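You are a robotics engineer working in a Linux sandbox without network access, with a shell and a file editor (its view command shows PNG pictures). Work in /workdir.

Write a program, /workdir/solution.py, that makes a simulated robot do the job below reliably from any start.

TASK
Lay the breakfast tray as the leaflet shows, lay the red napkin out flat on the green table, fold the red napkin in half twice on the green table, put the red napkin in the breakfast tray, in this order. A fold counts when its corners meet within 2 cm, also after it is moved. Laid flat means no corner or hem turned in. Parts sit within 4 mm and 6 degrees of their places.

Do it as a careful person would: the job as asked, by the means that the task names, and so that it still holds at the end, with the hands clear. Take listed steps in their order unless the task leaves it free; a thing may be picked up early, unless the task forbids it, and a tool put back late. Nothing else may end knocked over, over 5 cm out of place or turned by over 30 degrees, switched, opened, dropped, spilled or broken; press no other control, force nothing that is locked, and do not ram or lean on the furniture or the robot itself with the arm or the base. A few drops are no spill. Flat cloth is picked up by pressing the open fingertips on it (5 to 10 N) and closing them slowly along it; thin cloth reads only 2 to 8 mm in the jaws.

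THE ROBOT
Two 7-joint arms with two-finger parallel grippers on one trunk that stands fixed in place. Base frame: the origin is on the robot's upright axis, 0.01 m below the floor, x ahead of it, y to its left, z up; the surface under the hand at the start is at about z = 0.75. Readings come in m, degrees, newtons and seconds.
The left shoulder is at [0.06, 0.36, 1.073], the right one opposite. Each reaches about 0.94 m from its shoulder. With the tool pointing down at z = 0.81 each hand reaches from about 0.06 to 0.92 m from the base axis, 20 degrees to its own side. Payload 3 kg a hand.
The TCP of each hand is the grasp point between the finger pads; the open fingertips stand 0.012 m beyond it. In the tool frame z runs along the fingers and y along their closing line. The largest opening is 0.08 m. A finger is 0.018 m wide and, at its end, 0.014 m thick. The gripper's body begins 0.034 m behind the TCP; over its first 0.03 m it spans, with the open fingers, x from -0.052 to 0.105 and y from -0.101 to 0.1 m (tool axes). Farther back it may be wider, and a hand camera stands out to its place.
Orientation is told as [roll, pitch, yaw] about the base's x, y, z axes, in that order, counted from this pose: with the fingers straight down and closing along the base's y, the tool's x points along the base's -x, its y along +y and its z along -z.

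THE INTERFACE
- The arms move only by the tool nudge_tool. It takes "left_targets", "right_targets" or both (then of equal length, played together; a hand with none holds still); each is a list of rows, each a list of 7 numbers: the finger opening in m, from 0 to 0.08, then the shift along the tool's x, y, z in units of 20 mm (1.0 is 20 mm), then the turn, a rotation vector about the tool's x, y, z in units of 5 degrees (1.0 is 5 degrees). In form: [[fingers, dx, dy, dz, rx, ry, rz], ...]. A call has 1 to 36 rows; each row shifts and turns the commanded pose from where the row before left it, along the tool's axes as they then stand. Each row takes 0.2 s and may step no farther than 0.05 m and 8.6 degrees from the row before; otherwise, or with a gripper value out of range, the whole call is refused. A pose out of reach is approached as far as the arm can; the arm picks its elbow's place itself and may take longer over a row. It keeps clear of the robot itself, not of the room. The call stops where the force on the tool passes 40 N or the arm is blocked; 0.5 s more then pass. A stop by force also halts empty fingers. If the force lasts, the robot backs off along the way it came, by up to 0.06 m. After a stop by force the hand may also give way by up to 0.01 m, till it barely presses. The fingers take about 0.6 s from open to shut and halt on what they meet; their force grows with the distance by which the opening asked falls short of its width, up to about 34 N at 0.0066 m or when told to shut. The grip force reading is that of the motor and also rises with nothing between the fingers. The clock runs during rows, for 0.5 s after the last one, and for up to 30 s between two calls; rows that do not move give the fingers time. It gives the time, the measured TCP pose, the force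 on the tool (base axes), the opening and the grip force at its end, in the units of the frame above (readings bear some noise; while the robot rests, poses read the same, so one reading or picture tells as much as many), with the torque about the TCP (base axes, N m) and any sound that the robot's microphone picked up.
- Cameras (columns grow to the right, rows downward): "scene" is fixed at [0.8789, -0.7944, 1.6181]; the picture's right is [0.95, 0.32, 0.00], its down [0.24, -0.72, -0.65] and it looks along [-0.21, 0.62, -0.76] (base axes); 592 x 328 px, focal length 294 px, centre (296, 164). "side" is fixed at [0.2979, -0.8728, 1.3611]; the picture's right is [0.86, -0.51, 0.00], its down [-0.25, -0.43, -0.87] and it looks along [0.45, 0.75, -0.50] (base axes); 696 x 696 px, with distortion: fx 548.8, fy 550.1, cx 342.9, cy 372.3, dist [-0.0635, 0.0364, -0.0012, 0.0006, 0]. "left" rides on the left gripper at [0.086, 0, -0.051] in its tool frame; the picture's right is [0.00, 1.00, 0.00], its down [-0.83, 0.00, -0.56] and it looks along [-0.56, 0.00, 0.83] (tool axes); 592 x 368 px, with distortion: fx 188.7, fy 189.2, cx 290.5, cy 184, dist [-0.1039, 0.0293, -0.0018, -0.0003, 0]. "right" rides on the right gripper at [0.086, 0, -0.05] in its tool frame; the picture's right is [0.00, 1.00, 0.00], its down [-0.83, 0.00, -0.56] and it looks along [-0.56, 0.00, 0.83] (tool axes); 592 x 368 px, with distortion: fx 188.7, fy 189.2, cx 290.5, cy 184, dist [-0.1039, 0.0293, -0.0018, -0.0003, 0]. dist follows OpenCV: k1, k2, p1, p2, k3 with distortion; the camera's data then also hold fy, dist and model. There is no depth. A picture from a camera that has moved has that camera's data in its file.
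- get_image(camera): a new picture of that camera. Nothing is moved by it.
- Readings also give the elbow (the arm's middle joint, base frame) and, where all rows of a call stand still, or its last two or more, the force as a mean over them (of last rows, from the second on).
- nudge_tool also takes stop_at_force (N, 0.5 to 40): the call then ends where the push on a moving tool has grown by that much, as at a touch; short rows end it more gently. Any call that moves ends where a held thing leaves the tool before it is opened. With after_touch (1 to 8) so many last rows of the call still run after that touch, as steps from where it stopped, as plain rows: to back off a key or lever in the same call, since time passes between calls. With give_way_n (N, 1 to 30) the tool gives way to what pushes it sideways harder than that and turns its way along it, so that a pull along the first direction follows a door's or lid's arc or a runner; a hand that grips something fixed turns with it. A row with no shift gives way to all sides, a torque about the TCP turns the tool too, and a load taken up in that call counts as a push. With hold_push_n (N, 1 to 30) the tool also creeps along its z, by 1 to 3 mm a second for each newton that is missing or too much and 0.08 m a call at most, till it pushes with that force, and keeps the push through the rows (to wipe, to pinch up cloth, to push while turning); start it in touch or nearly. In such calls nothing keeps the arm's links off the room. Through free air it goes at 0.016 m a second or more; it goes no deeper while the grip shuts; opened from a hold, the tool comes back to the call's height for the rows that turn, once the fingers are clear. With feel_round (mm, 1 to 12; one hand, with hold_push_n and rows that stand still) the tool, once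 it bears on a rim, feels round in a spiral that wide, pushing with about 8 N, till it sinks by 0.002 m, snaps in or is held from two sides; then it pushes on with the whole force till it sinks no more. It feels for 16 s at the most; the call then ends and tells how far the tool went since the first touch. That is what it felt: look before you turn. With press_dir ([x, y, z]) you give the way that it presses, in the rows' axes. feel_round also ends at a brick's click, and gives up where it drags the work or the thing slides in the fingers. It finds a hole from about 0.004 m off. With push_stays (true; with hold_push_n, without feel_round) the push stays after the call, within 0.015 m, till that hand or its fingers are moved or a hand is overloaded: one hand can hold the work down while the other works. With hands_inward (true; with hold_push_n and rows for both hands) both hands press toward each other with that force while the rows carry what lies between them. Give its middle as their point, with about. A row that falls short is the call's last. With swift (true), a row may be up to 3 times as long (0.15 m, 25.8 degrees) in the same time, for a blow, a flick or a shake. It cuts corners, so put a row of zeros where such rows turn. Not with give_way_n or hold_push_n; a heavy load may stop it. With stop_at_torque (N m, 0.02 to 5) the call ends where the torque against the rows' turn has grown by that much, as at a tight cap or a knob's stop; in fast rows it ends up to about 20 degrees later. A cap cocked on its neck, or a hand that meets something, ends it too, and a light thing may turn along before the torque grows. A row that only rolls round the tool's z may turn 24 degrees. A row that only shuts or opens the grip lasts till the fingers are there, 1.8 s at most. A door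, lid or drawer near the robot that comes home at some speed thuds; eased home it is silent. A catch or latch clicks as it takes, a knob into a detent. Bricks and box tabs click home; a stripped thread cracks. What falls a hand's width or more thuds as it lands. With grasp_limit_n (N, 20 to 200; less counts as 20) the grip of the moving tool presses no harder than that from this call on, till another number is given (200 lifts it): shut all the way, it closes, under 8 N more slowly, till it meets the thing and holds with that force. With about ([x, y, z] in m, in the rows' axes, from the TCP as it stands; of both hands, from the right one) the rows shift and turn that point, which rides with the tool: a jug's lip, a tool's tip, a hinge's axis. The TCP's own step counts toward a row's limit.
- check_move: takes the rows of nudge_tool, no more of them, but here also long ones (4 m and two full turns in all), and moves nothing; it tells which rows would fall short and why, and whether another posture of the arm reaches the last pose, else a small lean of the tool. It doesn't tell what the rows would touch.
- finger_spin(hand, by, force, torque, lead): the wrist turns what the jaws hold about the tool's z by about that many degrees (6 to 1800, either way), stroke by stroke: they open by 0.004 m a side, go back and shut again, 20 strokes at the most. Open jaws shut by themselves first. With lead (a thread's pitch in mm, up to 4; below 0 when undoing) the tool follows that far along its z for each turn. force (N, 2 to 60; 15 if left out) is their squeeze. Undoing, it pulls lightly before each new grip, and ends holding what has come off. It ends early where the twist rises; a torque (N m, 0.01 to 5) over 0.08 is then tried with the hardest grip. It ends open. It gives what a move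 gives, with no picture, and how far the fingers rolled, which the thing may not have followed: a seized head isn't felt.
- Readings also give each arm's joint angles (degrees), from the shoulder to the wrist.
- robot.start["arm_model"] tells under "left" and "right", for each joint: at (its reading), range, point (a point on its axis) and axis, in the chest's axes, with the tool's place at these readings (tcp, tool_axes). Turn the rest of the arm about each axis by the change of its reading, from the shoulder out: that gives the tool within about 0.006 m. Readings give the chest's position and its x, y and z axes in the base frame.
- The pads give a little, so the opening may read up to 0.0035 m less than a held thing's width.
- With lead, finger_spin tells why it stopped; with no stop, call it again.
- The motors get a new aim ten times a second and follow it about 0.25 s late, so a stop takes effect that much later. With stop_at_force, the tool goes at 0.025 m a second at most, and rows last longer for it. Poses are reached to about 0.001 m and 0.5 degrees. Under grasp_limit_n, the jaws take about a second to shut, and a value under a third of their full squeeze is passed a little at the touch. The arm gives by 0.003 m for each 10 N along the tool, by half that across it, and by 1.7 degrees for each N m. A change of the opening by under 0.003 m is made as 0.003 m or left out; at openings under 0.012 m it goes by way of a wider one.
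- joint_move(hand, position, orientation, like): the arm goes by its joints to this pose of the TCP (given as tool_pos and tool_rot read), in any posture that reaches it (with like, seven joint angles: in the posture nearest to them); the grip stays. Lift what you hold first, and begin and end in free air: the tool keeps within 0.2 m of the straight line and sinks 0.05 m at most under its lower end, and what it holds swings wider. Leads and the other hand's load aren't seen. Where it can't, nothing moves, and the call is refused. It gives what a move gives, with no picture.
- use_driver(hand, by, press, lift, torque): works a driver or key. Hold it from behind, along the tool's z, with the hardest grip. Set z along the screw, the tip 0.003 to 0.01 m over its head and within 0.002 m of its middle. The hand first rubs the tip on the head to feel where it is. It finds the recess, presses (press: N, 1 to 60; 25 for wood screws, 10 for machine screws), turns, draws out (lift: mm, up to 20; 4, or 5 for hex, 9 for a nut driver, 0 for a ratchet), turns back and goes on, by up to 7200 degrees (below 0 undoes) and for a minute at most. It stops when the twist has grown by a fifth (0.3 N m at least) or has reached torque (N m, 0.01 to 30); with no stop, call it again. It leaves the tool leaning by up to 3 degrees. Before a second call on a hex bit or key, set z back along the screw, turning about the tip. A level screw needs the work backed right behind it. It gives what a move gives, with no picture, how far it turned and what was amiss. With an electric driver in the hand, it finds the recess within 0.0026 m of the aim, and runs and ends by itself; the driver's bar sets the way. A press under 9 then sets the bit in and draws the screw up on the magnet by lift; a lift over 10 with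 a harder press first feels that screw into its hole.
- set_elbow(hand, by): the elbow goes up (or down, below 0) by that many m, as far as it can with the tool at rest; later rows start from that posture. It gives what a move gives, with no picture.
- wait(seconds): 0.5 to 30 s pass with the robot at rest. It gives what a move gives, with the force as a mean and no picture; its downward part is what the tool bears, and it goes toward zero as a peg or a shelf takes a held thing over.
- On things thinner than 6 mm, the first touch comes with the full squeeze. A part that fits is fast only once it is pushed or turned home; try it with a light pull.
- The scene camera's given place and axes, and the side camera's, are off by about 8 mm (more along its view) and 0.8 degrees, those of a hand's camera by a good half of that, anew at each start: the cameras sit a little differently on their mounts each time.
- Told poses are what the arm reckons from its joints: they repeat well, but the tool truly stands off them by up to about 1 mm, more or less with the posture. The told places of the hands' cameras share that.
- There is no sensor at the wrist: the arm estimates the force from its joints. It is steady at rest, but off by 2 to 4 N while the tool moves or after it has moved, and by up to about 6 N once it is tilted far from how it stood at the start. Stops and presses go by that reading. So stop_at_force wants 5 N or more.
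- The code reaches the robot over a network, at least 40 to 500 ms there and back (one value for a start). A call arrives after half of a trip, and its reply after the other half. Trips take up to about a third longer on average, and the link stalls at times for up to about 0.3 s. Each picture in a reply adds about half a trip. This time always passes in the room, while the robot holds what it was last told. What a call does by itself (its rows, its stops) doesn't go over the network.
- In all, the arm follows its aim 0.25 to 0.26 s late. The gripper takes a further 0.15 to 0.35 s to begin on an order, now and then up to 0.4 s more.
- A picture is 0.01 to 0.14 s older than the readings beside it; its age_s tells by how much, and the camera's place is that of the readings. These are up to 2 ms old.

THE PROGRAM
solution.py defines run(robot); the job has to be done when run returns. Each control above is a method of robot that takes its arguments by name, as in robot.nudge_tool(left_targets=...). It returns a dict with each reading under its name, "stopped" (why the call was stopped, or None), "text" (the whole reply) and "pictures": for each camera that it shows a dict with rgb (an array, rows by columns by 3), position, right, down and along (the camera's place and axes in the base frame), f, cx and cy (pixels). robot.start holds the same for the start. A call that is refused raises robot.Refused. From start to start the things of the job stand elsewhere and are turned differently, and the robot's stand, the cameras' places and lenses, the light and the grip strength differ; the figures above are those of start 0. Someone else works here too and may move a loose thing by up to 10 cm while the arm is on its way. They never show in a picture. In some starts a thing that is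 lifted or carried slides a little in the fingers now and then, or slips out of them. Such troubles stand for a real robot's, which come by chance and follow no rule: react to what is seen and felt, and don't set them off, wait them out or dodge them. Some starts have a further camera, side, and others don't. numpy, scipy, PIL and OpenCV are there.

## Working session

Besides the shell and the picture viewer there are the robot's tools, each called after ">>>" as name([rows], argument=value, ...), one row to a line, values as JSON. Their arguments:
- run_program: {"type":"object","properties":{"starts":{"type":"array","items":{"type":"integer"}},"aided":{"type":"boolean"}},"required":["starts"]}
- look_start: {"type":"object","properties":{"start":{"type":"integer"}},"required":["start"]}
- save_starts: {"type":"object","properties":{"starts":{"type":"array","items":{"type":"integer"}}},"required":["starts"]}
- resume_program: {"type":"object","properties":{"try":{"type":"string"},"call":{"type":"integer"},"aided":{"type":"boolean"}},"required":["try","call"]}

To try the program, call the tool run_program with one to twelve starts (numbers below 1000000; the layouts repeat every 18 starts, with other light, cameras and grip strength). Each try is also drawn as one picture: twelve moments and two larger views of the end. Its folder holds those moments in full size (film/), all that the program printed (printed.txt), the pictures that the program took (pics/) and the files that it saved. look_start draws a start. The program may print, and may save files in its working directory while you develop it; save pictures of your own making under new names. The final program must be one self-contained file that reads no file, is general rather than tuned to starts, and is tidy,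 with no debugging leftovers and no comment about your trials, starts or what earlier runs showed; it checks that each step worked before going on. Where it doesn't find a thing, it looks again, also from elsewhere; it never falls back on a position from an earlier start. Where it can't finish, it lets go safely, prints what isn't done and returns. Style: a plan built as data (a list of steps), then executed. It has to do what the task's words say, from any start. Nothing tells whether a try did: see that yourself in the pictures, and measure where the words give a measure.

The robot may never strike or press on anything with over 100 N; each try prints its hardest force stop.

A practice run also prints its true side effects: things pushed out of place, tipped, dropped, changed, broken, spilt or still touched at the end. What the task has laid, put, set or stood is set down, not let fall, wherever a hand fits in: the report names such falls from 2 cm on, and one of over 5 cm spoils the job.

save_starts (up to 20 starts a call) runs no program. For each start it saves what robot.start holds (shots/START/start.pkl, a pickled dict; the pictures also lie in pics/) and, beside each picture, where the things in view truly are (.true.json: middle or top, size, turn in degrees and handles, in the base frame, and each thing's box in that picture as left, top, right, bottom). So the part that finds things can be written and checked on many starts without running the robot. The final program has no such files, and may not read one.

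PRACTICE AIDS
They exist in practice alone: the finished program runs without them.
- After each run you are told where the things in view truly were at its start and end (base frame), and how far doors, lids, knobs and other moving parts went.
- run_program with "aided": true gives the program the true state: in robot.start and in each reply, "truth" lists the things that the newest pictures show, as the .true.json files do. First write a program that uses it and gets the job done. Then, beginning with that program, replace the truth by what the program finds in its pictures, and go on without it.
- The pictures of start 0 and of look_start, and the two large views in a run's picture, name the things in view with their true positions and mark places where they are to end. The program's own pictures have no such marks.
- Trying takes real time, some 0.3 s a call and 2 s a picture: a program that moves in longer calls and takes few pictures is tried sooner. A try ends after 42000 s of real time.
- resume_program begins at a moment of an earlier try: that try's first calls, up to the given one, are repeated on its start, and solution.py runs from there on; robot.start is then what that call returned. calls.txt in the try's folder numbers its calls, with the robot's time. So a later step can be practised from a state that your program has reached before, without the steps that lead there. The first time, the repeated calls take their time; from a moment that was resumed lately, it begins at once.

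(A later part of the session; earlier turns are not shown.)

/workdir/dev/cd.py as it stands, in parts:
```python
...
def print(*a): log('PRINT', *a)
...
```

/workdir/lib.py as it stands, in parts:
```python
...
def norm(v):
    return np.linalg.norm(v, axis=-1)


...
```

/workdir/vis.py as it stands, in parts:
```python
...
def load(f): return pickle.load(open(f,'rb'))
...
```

```bash
cd /workdir && cat dev/debug.py dev/cd.py dev/r3.py; cat build.sh nl.sh lg.sh
```

```text
# ======== development only ========
import pickle, time, traceback
np.set_printoptions(precision=4, suppress=True, linewidth=200)
TRUE = dict(zip(PARTS, ['blue juice glass', 'white egg cup', 'small honey jar', 'salt shaker', 'white egg']))
JOINTS = []
class Spy:
    me = None
    def __init__(s, robot):
        s.r = robot; s.start = robot.start; s.Refused = robot.Refused; s.n = 0; s.t = 0; s.truth = {}; Spy.me = s; s.last = None; s.pics = {}; s.f = open('log.txt', 'w'); s.t0 = time.time()
    def __getattr__(s, name):
        def call(**kw):
            r = getattr(s.r, name)(**kw); s.n += 1
            if 'time_s' in r: s.t = r['time_s']; s.last = r; JOINTS.append((s.n, {k: r[k] for k in r if k.endswith(('angles', 'elbow', 'tool_pos', 'tool_rot', '_force', 'gap'))}))
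            for t in r.get('truth') or []: s.truth[t['name'] + ('_top' if 'top' in t else '')] = t
            ex = [l for l in r['text'].split('\n') if not l.startswith(('left_', 'right_', 'chest', 'time_s', 'left joints', 'right joints', 'taken', 'stops so far', 'hardest press')) and 'as much as was asked' not in l]
            if ex and name != 'check_move': log('  !', name, str(ex)[:260])
            if name == 'get_image':
                c = kw['camera']; s.pics[s.n] = dict({k: v for k, v in r['pictures'][c].items() if k != 'rgb'}, cam=c, truth=dict(s.truth), read={k: v for k, v in (s.last or {}).items() if k not in ('text', 'truth', 'pictures')})
            return r
        return call
def log(*a):
    __import__('builtins').print(f'[{Spy.me.n} {Spy.me.t:.0f}s]', *a, file=Spy.me.f, flush=True)
def true_frame(part):
    t = Spy.me.truth.get(TRUE[part])
    return None if t is None else level_frame(t['centre'], t['yaw'] - 90, t['tilt'])
def fr(f): return None if f is None else f'{(f[:3, 3] * 1e3).round(1)} tilt {angle_between(f[:3, 2], UP):.1f}@{bearing(f[:, 2]):.0f}'
def trace(name, after=None, before=None, owner=None):
    fn = getattr(owner, name) if owner else globals()[name]
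    def w(*a, **k):
        if before: log(name, '>', before(*a, **k))
        try: r = fn(*a, **k)
        except Setback as e:
            if not getattr(e, 'seen', 0): log('SETBACK in', name, e); e.seen = 1
            raise
        if after: log(name, after(r, *a, **k))
        return r
    setattr(owner, name, w) if owner else globals().__setitem__(name, w)
def true_held(b, hand, part):
    t = true_frame(part)
    return None if t is None else inverse(tool_frame(b.arms.measured(hand))) @ t
trace('locate', lambda r, b, p: (p.name, [q.name[:5] for q in b.parts], fr(b.parts[p]), fr(true_frame(p))))
trace('plan_transfer', lambda r, b, p, g: (r.hand, round(float(r.cost), 1), r.take.round(3).tolist(), r.give.round(3).tolist(), 'direct' if r.goal is g else 'relay'))
trace('pick_up', lambda r, b, h, p, t: (fr(r), fr(true_held(b, h, p)), b.arms.opening(h)))
trace('check_hold', lambda r, b, h, p, held, v: ('same' if r is held else 'SLID ' + fr(r), fr(true_held(b, h, p)), b.arms.opening(h)))
trace('touch', lambda r, a, h, g, *x: (r, ((a.measured(h) - g)[:3] * 1e3).round(1).tolist(), a.force(h).tolist()), owner=Arms)
trace('seen_in_seat', lambda r, b, p, pl, h: ('goal', fr(seat(b, p, pl)), 'seen', fr(r), 'true', fr(true_frame(p))))
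trace('lay_part')
BENCH = []
_init = Bench.__init__
def _keep(self, robot): _init(self, robot); BENCH.append(self)
Bench.__init__ = _keep
def spied(fn):
    def run(robot):
        spy = Spy(robot)
        try: fn(spy)
        except Exception as e: type(e).__name__ == 'TimeUp' or log(traceback.format_exc()) or __import__('builtins').print(traceback.format_exc()[-200:])
        finally:
            b = BENCH[-1]
            log('END real', round(time.time() - spy.t0))
            pickle.dump(dict(joints=JOINTS, pics=spy.pics, mount={h: (m.told, m.error) for h, m in b.arms.mount.items()}, table=b.table, half=b.table_half, tray=b.tray), open('data.pkl', 'wb'))
    return run
import os
def tp(b, x, y, z=0.0): return placed(b.table, [x, y, z])
def intab(b, p): return (placed(inverse(b.table), p) * 1e3).round().astype(int).tolist()
def own(): return np.array(Spy.me.truth['red napkin']['own_corners'])
def face(): o = own(); return '+' if np.cross(o[1] - o[0], o[2] - o[1])[2] > 0 else '-'
def nap(b):
    t = Spy.me.truth.get('red napkin')
    return t and (intab(b, t['own_corners']), t['lies_open'], round((t['top_z'] - b.top) * 1e3))
def gaps(b): return [round(b.arms.opening(h) * 1e3, 1) for h in HANDS]
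def hands(b): return [(h[0], intab(b, b.arms.measured(h)[:3]), round(b.arms.opening(h) * 1e3, 1), b.arms.force(h).round().tolist()) for h in HANDS]
def snap(b, cam='scene'):
    b.robot.get_image(camera=cam); log('snap', nap(b), hands(b))
_sheet = Sheet.__init__
def _sheet2(self, b, views, *a):
    _sheet(self, b, views, *a)
    c = self.chart; im = c.rgb.astype(np.uint8).copy()
    def cell(p): return tuple(int(q) for q in np.round(c.cells(p))[::-1])
    for p in self.edge[::3]: cv2.circle(im, cell(p), 0, (255, 255, 0), -1)
    for q in self.corners: cv2.circle(im, cell(q.point), 5 + int(6 * q.squareness), (0, 255, 255), 1)
    if 'red napkin' in Spy.me.truth:
        for p, col in zip(own(), [(255, 255, 255), (0, 0, 255), (0, 0, 0), (255, 0, 255)]): cv2.circle(im, cell(p), 3, col, -1)
    b.pic = (im, cell, Spy.me.n); save_top(b)
    q = self.quadrangle(0); log('sheet', (q.sides * 1e3).round().astype(int), round(q.stray * 1e3), nap(b))
def save_top(b):
    im = b.pic[0][:310, 30:][::-1, ::-1].copy()
    cv2.putText(im, f'{b.pic[2]}', (44, 34), 0, 0.6, (255, 255, 255), 1)
    cv2.imwrite(f'top_{b.pic[2]:04d}.png', im[..., ::-1])
Sheet.__init__ = _sheet2
def restored(robot, src):
    b = Bench(robot); D = pickle.load(open(f'/workdir/runs/{src}/data.pkl', 'rb'))
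    for h in HANDS: b.arms.mount[h].error = D['mount'][h][1]
    b.table, b.table_half, b.tray = D['table'], D['half'], D['tray']
    return b
def rel():
    if 'red napkin' not in Spy.me.truth: return None
    o = own(); return (norm(o[:, None] - o) * 1e3).round().astype(int)[np.triu_indices(4, 1)].tolist()
def inlift(l):
    if 'red napkin' not in Spy.me.truth: return None
    return (placed(inverse(level_frame([*l.place[:2], l.bench.top], l.place[3])), own()) * 1e3).round().astype(int).tolist()
def shot(b, cam):
    im = np.array(b.robot.get_image(camera=cam)['pictures'][cam]['rgb'], np.uint8)
    im = cv2.resize(im, (500, 500))[120:420, 100:460] if cam == 'side' else im[20:320, 110:470] if cam == 'scene' else cv2.resize(im[:340, 86:494], (360, 300))
    cv2.imwrite(f'shot_{Spy.me.n:04d}.png', im[..., ::-1])
def swivel(b):
    out = []
    for h in HANDS:
        s = b.arms.shoulder[h]; d = b.arms.measured(h)[:3] - s
        out.append(int(SIDE[h] * (np.array(b.arms.state[h + '_elbow']) - s) @ heading(bearing(d) + 90) * 100))
    return out
_take = Lift.take
def _take2(l, *a):
    b = l.bench; n0 = len(b.last_pinches)
    try: _take(l, *a)
    finally:
        for h, p in l.pinches.items():
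            miss = any(q is p.pose for q in b.last_pinches[n0:])
            log('PINCH', h[0], 'gap', p.gap, 'MISS' if miss else round(b.arms.opening(h) * 1e3, 1), intab(b, p.pose[:3])[:2], 'yaw', round(p.pose[5]), 'lean', round(p.pose[4]), 'sw', swivel(b)[h == 'right'])
            if hasattr(b, 'pic'): cv2.line(b.pic[0], *[b.pic[1](p.pose[:3] + k * p.gap / 2 * heading(p.pose[5] + 90)) for k in (1, -1)], (0, 0, 0) if miss else (255, 255, 255), 2)
        if hasattr(b, 'pic'): save_top(b)
Lift.take = _take2
trace('stretch', lambda r, l: round(r, 3), owner=Lift)
trace('lay', lambda r, l, lane, *a: (intab(l.bench, lane[:3])[:2], round(lane[3]), gaps(l.bench), inlift(l)), owner=Lift)
trace('let_go_of_hem', lambda r, l, *a: inlift(l), owner=Lift)
trace('push_over', lambda r, l: inlift(l), owner=Lift)
trace('is_possible', lambda r, l, *a: r, owner=Lift)
trace('packet_frame', lambda r, b, s: ('PACKET', rel()))
trace('free_hands')
def print(*a): log('PRINT', *a)
def retrace():
    PLAN[:] = [s._replace(action=globals().get(s.action.__name__, s.action)) for s in PLAN]
def closeup(b, h, pt, yaw, z=.05):
    b.arms.gap[h] = OPEN
    b.travel({h: pose(at_height(pt, b.top + z) + .02 * heading(yaw), yaw)}, .08); shot(b, h)
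class TimeUp(Exception): pass
def time_limit(seconds):
    look = globals()['look_at_napkin']
    def limited(b):
        s = look(b)
        if Spy.me.t > seconds: raise TimeUp
        return s
    globals()['look_at_napkin'] = limited
import random
def inframe(f): return (placed(inverse(f), own()) * 1e3).round().astype(int).tolist()
def check_halves(b, l):
    log('F1', inlift(l), gaps(b))
    l.lead(behind(l.place, 0, .07), speed=.08); shot(b, 'left'); shot(b, 'right'); log('HALF', inlift(l), l.place.tolist())
    l.lead(behind(l.place, 0, .21)); log('HANG', inlift(l), gaps(b))
trace('look_closely', lambda r, l, s: ('F0', inlift(l)), owner=Lift)
def kshot(b):
    k = own().mean(axis=0); c = np.array(Spy.me.truth['red napkin']['centre']); yaw = bearing(c - k)
    if abs(wrapped(yaw - 60)) > 100: yaw += 180
    b.arms.gap['right'] = OPEN; b.send('right', pose(at_height(k, b.top + .1) + .0 * heading(yaw), yaw)); shot(b, 'right'); log('KSHOT', rel())
_fold = fold_napkin
def fold_napkin(b, fold):
    if fold.width < NAPKIN:
        gap, push = random.SystemRandom().choice([(.06, 9), (.06, 5), (.08, 5), (.08, 9)]); fold = fold._replace(gap=gap, push=push)
    log('FOLD', 1 + (fold.width < NAPKIN), fold.gap, fold.push)
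    try: _fold(b, fold)
    finally: log('FOLDED', rel())
    if fold.width < NAPKIN: kshot(b)
_put = put_napkin_in_tray
def put_napkin_in_tray(b):
    _put(b); kshot(b); log('CYCLE', rel()); raise Undone('again')
trace('slide_packet', lambda r, b, p, g: (inframe(g), rel()))
trace('draw_over_rim', lambda r, b, s, g: (inframe(g), rel()))
time_limit(1900); retrace()
run = spied(run)
#!/bin/sh
# build.sh [extra dev files]: concatenates src/*.py (+ dev files) into solution.py
cd /workdir && cat src/*.py "$@" > solution.py && cat src/*.py dev/debug.py > lib.py && python3 -m py_compile solution.py
#!/bin/sh
# nl.sh run start [from [to]] : compact napkin log (at most 60 lines unless told)
W=400 ./lg.sh $1 $2 | sed -n '/sheet/,$p' | grep -v "is_possible\|SETBACK\| ! " | sed 's/PRINT lay the napkin out flat:/XX/; s/take (\[(l \[[^]]*\] \([0-9.]*\) \[[^]]*\]) (r \[[^]]*\] \([0-9.]*\) \[[^]]*\])\]/got \1 \2/' | sed -n "${3:-1},${4:-60}p" | cut -c1-${W:-130}
#!/bin/sh
# lg.sh run start from to : compact log
sed -n "${3:-1},${4:-999}p" runs/$1_start$2/log.txt | sed "s/np.float64//g; s/[',]//g; s/  */ /g; s/tilt /t/g; s/; the commanded pose is now the measured one//" | grep -v "touch (False" | cut -c1-${W:-170}
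```

```bash
cd /workdir && cat dev/e8.py; echo ------; cat mock.py; echo -----; cat rv.py; echo -----; cat ed.py; ls runs | tail -30 | tr '\n' ' '; nproc
```

```text
import json
def variant():
    q = json.load(open('/workdir/dev/queue.json')); json.dump(q[1:], open('/workdir/dev/queue.json', 'w')); log('VARIANT', q[0]); return q[0]
def grips(b): return [(round(b.arms.opening(h) * 1e3, 1), b.arms.state[h + '_gripper_force']) for h in HANDS]
def verdict(b, s):
    q = s.quadrangle(0); d = cdist(q.corners[:, :2], own()[:, :2])
    return (q.sides * 1e3).round().astype(int).tolist(), round(q.stray * 1e3), (d.min(1) * 1e3).round().astype(int).tolist(), nap(b)[1:]
def trial(b, P, s, near):
    arms = b.arms; c = s.quadrangle(0).corners; ends = dict(left=(1, 2, 0), right=(2, 1, 3)) if near else dict(left=(0, 3, 1), right=(3, 0, 2))
    pinches = {}
    for h, (k, hem, side) in ends.items():
        u, v = unit(c[hem] - c[k]), unit(c[side] - c[k])
        if P['way'] == 'across': u, v = v, u
        yaw = wrapped(bearing(u) + 90, MIDDLE_YAW[h], 180)
        site = at_height(c[k] + u * (P['face'] + P['gap'] / 2) + v * P['inset'], b.top + FINGERTIP)
        pinches[h] = Pinch(b.reaching(h, site, yaw), P['gap'], P.get('still', 1) * np.sign(u @ heading(yaw + 90)))
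    ahead = bearing(c[ends['left'][0]] - c[ends['right'][0]]) - 90
    l = Lift(b, pinches, ahead); lane = find_lane(b, l.stance(), BY_A_HEM, [bearing(b.table[:, 0])])[0]; lane = behind(lane, P.get('short', .03), P.get('height', .05))
    l.get_ready(ELBOW_UP); l.approach()
    arms.jaws(dict.fromkeys(HANDS, P.get('to', 0.0)), 12, 7, {h: p.still * p.gap / 2 for h, p in pinches.items()}, hold_push_n=P.get('push', 9), grasp_limit_n=P.get('lim', 21))
    arms.follow({h: [raised(arms.aim[h], 0.008)] for h in HANDS}, 0.02); g = grips(b)
    if min(gaps(b)) < 1: l.unpinch(); l.withdraw(); raise Setback('miss')
    l.lead(behind(l.place, 0, 0.3), behind(lane, 0.25, 0.42), speed=0.2)
    d = norm(l.offsets['left'][:2] - l.offsets['right'][:2]) - .005; l.set_apart(d)
    log('T1', g, grips(b), round(own()[:, 2].max() - b.top, 2))
    back = P.get('back', 0); drape = Drape(.33, .37, .36, lane[2])
    l.lay(lane, drape, 0.15); shot(b, 'right')
    if P['rel'] == 'hem': l.let_go_of_hem(d)
    if P['rel'] == 'back':
        l.set_apart(d - P.get('in', 0)); l.lead(behind(lane, back, FINGERTIP + 0.01), speed=0.06); shot(b, 'right'); l.unpinch()
        arms.follow({h: [arms.aim[h] + np.r_[(back + lane[2] - .02) * heading(lane[3]) + SIDE[h] * P.get('in', 0) / 2 * heading(lane[3] + 90), 0, 0, 0]] for h in HANDS}, 0.04, hold_push_n=RESTING_PUSH)
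    if P['rel'] == 'roll':
        l.lead(behind(lane, back, FINGERTIP + 0.01), speed=0.06); shot(b, 'right'); l.touch_down(); fw = heading(lane[3])
        arms.jaws(dict.fromkeys(HANDS, .05), 8, 4, {h: .025 * np.sign(fw @ heading(arms.aim[h][5] + 90)) for h in HANDS}, hold_push_n=4)
        def rolled(h, angle, ahead):
            p = arms.aim[h]; tip = [0, .034 * np.sign(fw @ heading(p[5] + 90)), FINGERTIP]; q = tipped(p, -fw, angle)
            q[:3] += placed(tool_frame(p), tip) - placed(tool_frame(q), tip) + ahead * fw; return q
        log('T3', arms.follow({h: [rolled(h, 7, .008), rolled(h, 14, .016), rolled(h, 14, P['pull'])] for h in HANDS}, 0.03, hold_push_n=4))
    if P['rel'] == 'wipe':
        arms.jaws(dict.fromkeys(HANDS, P.get('open', .03)), 3); shot(b, 'right'); l.lead(behind(lane, -0.02, P['low']), behind(lane, -0.08, P['low']), speed=0.06)
    l.withdraw(); shot(b, 'right'); shot(b, 'left')
def run(robot):
    P = variant(); b = restored(robot, '034_start7'); b.map_table(b.look_from_above()); b.napkin = tp(b, -.05, .1); s = look_at_napkin(b)
    for k in range(P.get('n', 3)):
        try: trial(b, P, s, P.get('near', 0))
        except Setback as e: log('T9', e); free_hands(b)
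        s = look_at_napkin(b); v = verdict(b, s); log('T2', v)
        if v[1] > 30 or min(v[0]) < 310: break
run = spied(run)
------
"""smoke test of the napkin stage of solution.py with a kinematic fake robot"""
import os,sys,pickle,numpy as np,cv2,inspect
os.makedirs('/tmp/mock',exist_ok=True); sys.path.insert(0,'/workdir'); os.chdir('/tmp/mock')
import solution as S
from solution import *
D=pickle.load(open('/workdir/runs/015_start8/data.pkl','rb')); P0=[p for p in D['pics'].values() if p['cam']=='left'][0]
def rect(f,x0,x1,w): return placed(f,[[x1,w/2,0],[x0,w/2,0],[x0,-w/2,0],[x1,-w/2,0]])
class R:
    class Refused(Exception): pass
    def __init__(s):
        s.f={h:tool_frame(pose([.5,.25*SIDE[h],1.0])) for h in HANDS}; s.g=dict.fromkeys(HANDS,.08); s.cloth=rect(D['table']@level_frame([-.14,.1,0]),-.1,.1,.3); s.start=s.wait()
        K=np.array([[P0['f'],0,P0['cx']-.5],[0,P0['fy'],P0['cy']-.5],[0,0,1]]); px=np.indices((368,592))[::-1].reshape(2,-1).T.astype(float)
        s.rays=np.c_[cv2.undistortPoints(px[:,None],K,np.array(P0['dist'],float))[:,0],np.ones(len(px))]
    def wait(s,**k):
        r={'time_s':0,'text':'time_s','stopped':None,'chest axes':np.eye(3),'chest position':[0,0,1.073],'truth':[dict(name='red napkin',own_corners=s.cloth,lies_open=1,centre=s.cloth.mean(0),top_z=.75)]}
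        for h in HANDS: p=tool_pose(s.f[h]); r.update({h+'_tool_pos':p[:3],h+'_tool_rot':p[3:],h+'_finger_gap':max(s.g[h],.002),h+'_force':[0,0,0],h+'_elbow':[.1,.36*SIDE[h],1.3],h+'_joint angles':[0]*7})
        return r
    def joint_move(s,**k): return s.wait()
    def check_move(s,**k): return {'text':''}
    def nudge_tool(s,**k):
        n={len(k[h+'_targets']) for h in HANDS if h+'_targets' in k}; assert len(n)==1 and 0<max(n)<=36
        for h in HANDS:
            f0=s.f[h]
            for r in k.get(h+'_targets',[]):
                r=np.array(r); m=3 if k.get('swift') else 1; assert 0<=r[0]<=.08 and norm(r[1:4])*.02<=.05*m and norm(r[4:])*5<=8.6*m,r
                s.g[h]=r[0]; s.f[h]=s.f[h]@frame(Rotation.from_rotvec(r[4:]*5,degrees=True).as_matrix(),r[1:4]*.02)
            if h+'_targets' in k and k.get('hold_push_n') and s.g[h]==.08: s.cloth=placed(s.f[h]@inverse(f0),s.cloth)
        return s.wait()
    def get_image(s,camera):
        h=camera if camera in HANDS else 'left'; t,e=D['mount'][h]; c=s.f[h]@t; ct=c@shifted(np.eye(4),e); d=s.rays@ct[:3,:3].T
        p=ct[:3,3]+d*((D['table'][2,3]-ct[2,3])/np.minimum(d[:,2],-1e-3))[:,None]; im=np.full((len(p),3),120,np.uint8)
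        for q,col in ((rect(D['table'],-.35,.35,.99),(100,130,95)),(rect(D['tray'],-.158,.158,.248),(140,80,45)),(rect(D['table']@level_frame([.2,-.2,0]),-.1,.1,.42),(220,210,200)),(s.cloth,(200,50,50))):
            im[np.all([np.cross(b-a,p-a)[:,2]>0 for a,b in zip(q,np.roll(q,-1,0))],0)]=col
        r=s.wait(); r['pictures']={camera:dict({k:P0[k] for k in ('f','fy','cx','cy','dist')},rgb=im.reshape(368,592,3),position=c[:3,3],right=c[:3,0],down=c[:3,1],along=c[:3,2])}; return r
r=R()
def bearings(b):
    for h in HANDS: b.arms.mount[h].error=D['mount'][h][1]
    b.table,b.table_half,b.tray=D['table'],D['half'],D['tray']; b.map_table(b.look_from_above())
_lay=Lift.lay
def lay(l,lane,d,*a): _lay(l,lane,d,*a); r.cloth=rect(level_frame([*lane[:2],l.bench.top],lane[3]),.015-d.length,.015,.185 if d is SECOND_FOLD.drape else .364)
Lift.lay=lay
_un=Lift.push_over
def un(l,*a):
    _un(l,*a)
    if len(l.pinches)==1: r.cloth=rect(D['tray']@level_frame([-.03,0,0],45),-.09,.09,.18)
Lift.push_over=un
S.PLAN[:]=[Step('b',bearings,(),1)]+[s._replace(attempts=2) for s in S.PLAN if 'napkin' in s.name and 'off' not in s.name]
S.run(r)
if os.path.exists('log.txt'): os.system("grep -A12 -E 'Traceback' log.txt | tail -8; grep -E 'PRINT|END' log.txt | cut -c1-150; rm log.txt")
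-----
"""load a run's pictures as Views: R=Run(folder); R.view(n) with n the spy's call number"""
import pickle,glob,os,numpy as np,cv2
from PIL import Image
import lib
from lib import *
from mont import mont
class Run:
    def __init__(s,d):
        s.d=d; s.D=D=pickle.load(open(d+'/data.pkl','rb'))
        files=sorted([f for f in glob.glob(d+'/pics/*.png') if not os.path.basename(f).startswith('000_')],key=lambda f:int(os.path.basename(f).split('_')[0]))
        ks=sorted(D['pics']); files=files[-len(ks):]
        s.file=dict(zip(ks,files)); s.pics=D['pics']
        s.mount={}
        for h,(t,e) in D['mount'].items(): s.mount[h]=Mount(t); s.mount[h].error=e
        s.table,s.half,s.tray=D['table'],D['half'],D['tray']
    def view(s,n):
        p=dict(s.pics[n]); c=p['cam']; assert c in s.file[n],(c,s.file[n])
        p['rgb']=np.array(Image.open(s.file[n]).convert('RGB'))
        return View(p,s.mount.get(c),float(np.clip(p['read'].get(c+'_finger_gap',.08),0,.08)))
    def truth(s,n): return s.pics[n]['truth']
    def true(s,n,part):
        t=s.truth(n).get(TRUE[part]); return None if t is None else level_frame(t['centre'],t['yaw']-90,t['tilt'])
def draw(v,items,centre=None,half=60,S=5):
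    im=v.rgb.astype(np.uint8)
    if centre is None: x0=y0=0; 
    else:
        c=v.project(np.array(centre)); x0=int(np.clip(c[0]-half,0,im.shape[1]-2*half)); y0=int(np.clip(c[1]-half,0,im.shape[0]-2*half)); im=im[y0:y0+2*half,x0:x0+2*half]
    im=cv2.resize(im,None,fx=S,fy=S,interpolation=cv2.INTER_CUBIC)
    for it in items:
        if len(it)==3: shape,where,col=it; P=placed(where,shape(placed(inverse(where),v.eye)).points)
        else: P,col=it
        for p in v.project(np.array(P,float)): cv2.circle(im,(int((p[0]-x0+.5)*S),int((p[1]-y0+.5)*S)),2,col,-1)
    return im
class FakeArms(Arms):
    def __init__(s):
        s.shoulder={'left':np.array([.06,.36,1.073]),'right':np.array([.06,-.36,1.073])}
def bench_of(R,views):
    b=Bench.__new__(Bench); b.arms=FakeArms(); b.table,b.table_half,b.tray=R.table,R.half,R.tray; b.parts={}; b.map_table(views); return b
def chart_pic(b):
    c=b.chart; im=np.zeros(c.bare.shape+(3,),np.uint8); im[c.bare]=(60,140,60); im[c.closest["foreign"]]+=np.uint8(70); im[c.cloth]=(200,40,40); im[b.on_tray]=(150,100,50); im[b.tall]=(60,60,255)
    return im[::-1,::-1].copy()
-----
def sub(f,a,b):
    s=open(f).read(); assert s.count(a)==1,(f,a,s.count(a)); open(f,'w').write(s.replace(a,b))
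def fn(f,name,new):
    """replace the def/class `name` (top-level, or method if name starts with '.') with new text"""
    import ast
    s=open(f).read(); L=s.split('\n'); t=ast.parse(s)
    nodes=[n for n in (ast.walk(t) if name[0]=='.' else t.body) if getattr(n,'name',None)==name.lstrip('.') and isinstance(n,(ast.FunctionDef,ast.ClassDef)) and (n.col_offset>0)==(name[0]=='.')]
    assert len(nodes)==1,(name,len(nodes)); n=nodes[0]
    if new.strip(): L[n.lineno-1:n.end_lineno]=new.strip('\n').split('\n')
    else:
        e=n.end_lineno
        while e<len(L) and not L[e].strip(): e+=1
        L[n.lineno-1:e]=[]
    open(f,'w').write('\n'.join(L))
034_start2 034_start3 034_start5 034_start7 034_start8 035_start7 036_start7 037_start7 038_start7 039_start7 040_start7 041_start7 042_start1 042_start10 042_start12 042_start13 042_start2 042_start3 042_start4 042_start5 042_start6 042_start9 043_start7 044_start7 045_start7 046_start7 047_start7 048_start7 049_start7 050_start7 2
```

```bash
cd /workdir && cat > t9.py <<'EOF'
"""when did things other than the napkin move (napkin stage): t9.py RUN"""
import sys,glob,pickle,numpy as np
for d in sorted(glob.glob(f'runs/{sys.argv[1]}_start*'),key=lambda s:int(s.split('start')[1])):
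    try: D=pickle.load(open(d+'/data.pkl','rb'))
    except Exception: continue
    last={}; out=[]
    for n in sorted(D['pics']):
        for k,t in D['pics'][n]['truth'].items():
            if 'centre' not in t or 'napkin' in k or not any(w in k for w in ('tray','rest','leaflet')): continue
            c=np.array(t['centre'])
            if k in last and np.linalg.norm(c-last[k][1])>.004: out.append(f"{k[:14]} {last[k][0]}-{n} {np.round((c-last[k][1])[:2]*1e3).astype(int)}")
            last[k]=(n,c)
    print(d[5:],'; '.join(out[:8]))
EOF
python3 t9.py 042; python3 t9.py 034; python3 t7.py 042 | head -40
```

```text
042_start1 
042_start2 breakfast tray 707-717 [ -3 -10]
042_start3 
042_start4 
042_start5 
042_start6 
042_start9 
042_start10 breakfast tray 439-462 [26 13]; egg rest 507-528 [-9  4]
042_start12 
042_start13 breakfast tray 531-541 [  63 -111]; breakfast tray 541-549 [-4 10]
034_start1 egg rest 339-363 [-18  13]
034_start2 
034_start3 
034_start5 
034_start7 
034_start8 
034_start11 
034_start17 
start2 [346 777s] FOLD 1 0.05 9 l2.3 r2.3 [370, 369, 12, 8, 375, 373]
   look_ [-4 5 4] [-11 13 -1]
   F1    [-4 -3 3] [-35 7 -1]
   HALF  [-4 7 2] [-10 16 -1]
   HANG  [24 6 2] [11 1 -3]
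   lay   [3 5 -9] [7 2 -1]
   push_ [4 5 -10] [8 1 -1]
start2 [637 1527s] FOLD 1 0.05 9 l2.3 r2.0 [376, 376, 38, 11, 353, 352]
   look_ [-5 -12 10] [1 7 0]
   F1    [-4 -7 11] [2 -2 0]
   HALF  [-9 -8 11] [0 4 0]
   HANG  [19 -8 7] [2 2 0]
   lay   [29 -25 0] [12 1 0]
   push_ [29 -25 0] [12 0 0]
start2 [666 1589s] FOLD 2 0.06 9 l2.3 r3.2 [12, 17, 37, 28, 39, 35]
   look_ [190 95 0] [165 65 0] [-186 95 0] [-186 84 0]
   F1    [164 96 0] [145 66 0] [-134 95 0] [-166 78 3]
   HALF  [145 96 0] [127 65 0] [-113 99 0] [-146 82 3]
   HANG  [23 98 35] [2 71 38] [-32 95 60] [-29 79 36]
   lay   [-145 104 0] [-140 66 3] [-131 105 0] [-159 96 2]
   push_ [-187 103 0] [-181 67 3] [-175 105 0] [-201 95 2]
start4 [398 792s] FOLD 1 0.05 9 l2.1 r2.1 [376, 377, 17, 10, 366, 368]
   look_ [-4 -1 4] [-1 -1 -2]
   F1    [0 -3 2] [2 -6 -6]
   HALF  [-3 -3 3] [1 -1 -5]
   HANG  [10 -5 2] [13 -7 0]
   lay   [10 -1 0] [11 -9 -9]
   push_ [10 -1 0] [10 -10 -9]
start4 [427 852s] FOLD 2 0.06 5 l2.1 r3.2 [20, 126, 108, 144, 126, 21]
   look_ [188 92 1] [186 82 1] [-189 84 1] [-180 94 10]
   F1    [165 91 4] [172 79 1] [-177 71 1] [-161 85 11]
   HALF  [147 89 3] [154 77 1] [-162 68 1] [-145 82 11]
   HANG  [20 87 30] [24 -32 1] [-55 10 1] [-6 82 30]
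   lay   [-140 96 4] [-215 -26 1] [-213 -6 3] [-163 85 10]
   push_ [-179 96 5] [-256 -25 1] [-254 -5 3] [-197 86 11]
start9 [568 1182s] FOLD 1 0.05 9 l2.4 r2.4 [362, 380, 9, 25, 354, 373]
   look_ [5 -11 -2] [3 -14 -18]
   F1    [8 -13 -2] [5 -24 -18]
   HALF  [1 -7 -2] [4 -16 -18]
   HANG  [6 -4 1] [23 -18 -3]
```

```bash
cd /workdir && cat t1.py | head -30; ls *.py | tr '\n' ' '; ls -d runs/*_start0 runs/*_start6 runs/*_start15 | tr '\n' ' '
```

```text
from rv import *
import time
np.set_printoptions(precision=3,suppress=True)
for s in (1,2,3,5,17):
    R=Run(f'runs/034_start{s}'); ks=sorted(R.pics); N=[int(f[-8:-4]) for f in sorted(glob.glob(R.d+'/top_*'))]
    b=bench_of(R,[R.view(k) for k in [k for k in ks if k<N[0]-1][-6:-2]]); b.arms.can_follow=lambda p:True; b.last_pinches=[]
    b.parts={p:R.true(N[0],p) for p in PARTS}; yaw=bearing(b.table[:,0]); T=lambda l:(placed(inverse(b.table),l[0][:3])[:2],round(l[0][3]),float(round(l[1],2)))
    st={hand: pose([0, 0.13 * SIDE[hand], 0]) for hand in HANDS}; t=time.time()
    print(s,b.table_half,[T(find_lane(b,st,BY_A_HEM,[yaw+w])) for w in (0,180)],round(time.time()-t,1))
ba.py cc.py ed.py fv.py lay.py lib.py mock.py mont.py pad.py pad2.py rv.py solution.py sv.py t1.py t2.py t3.py t4.py t5.py t6.py t7.py t8.py t9.py t_list.py tc.py tops.py tv1.py tv2.py tv3.py tv4.py tv5.py vis.py runs/005_start0 runs/005_start15 runs/005_start6 runs/008_start0 runs/009_start0 runs/009_start15 runs/009_start6 runs/042_start6 
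```

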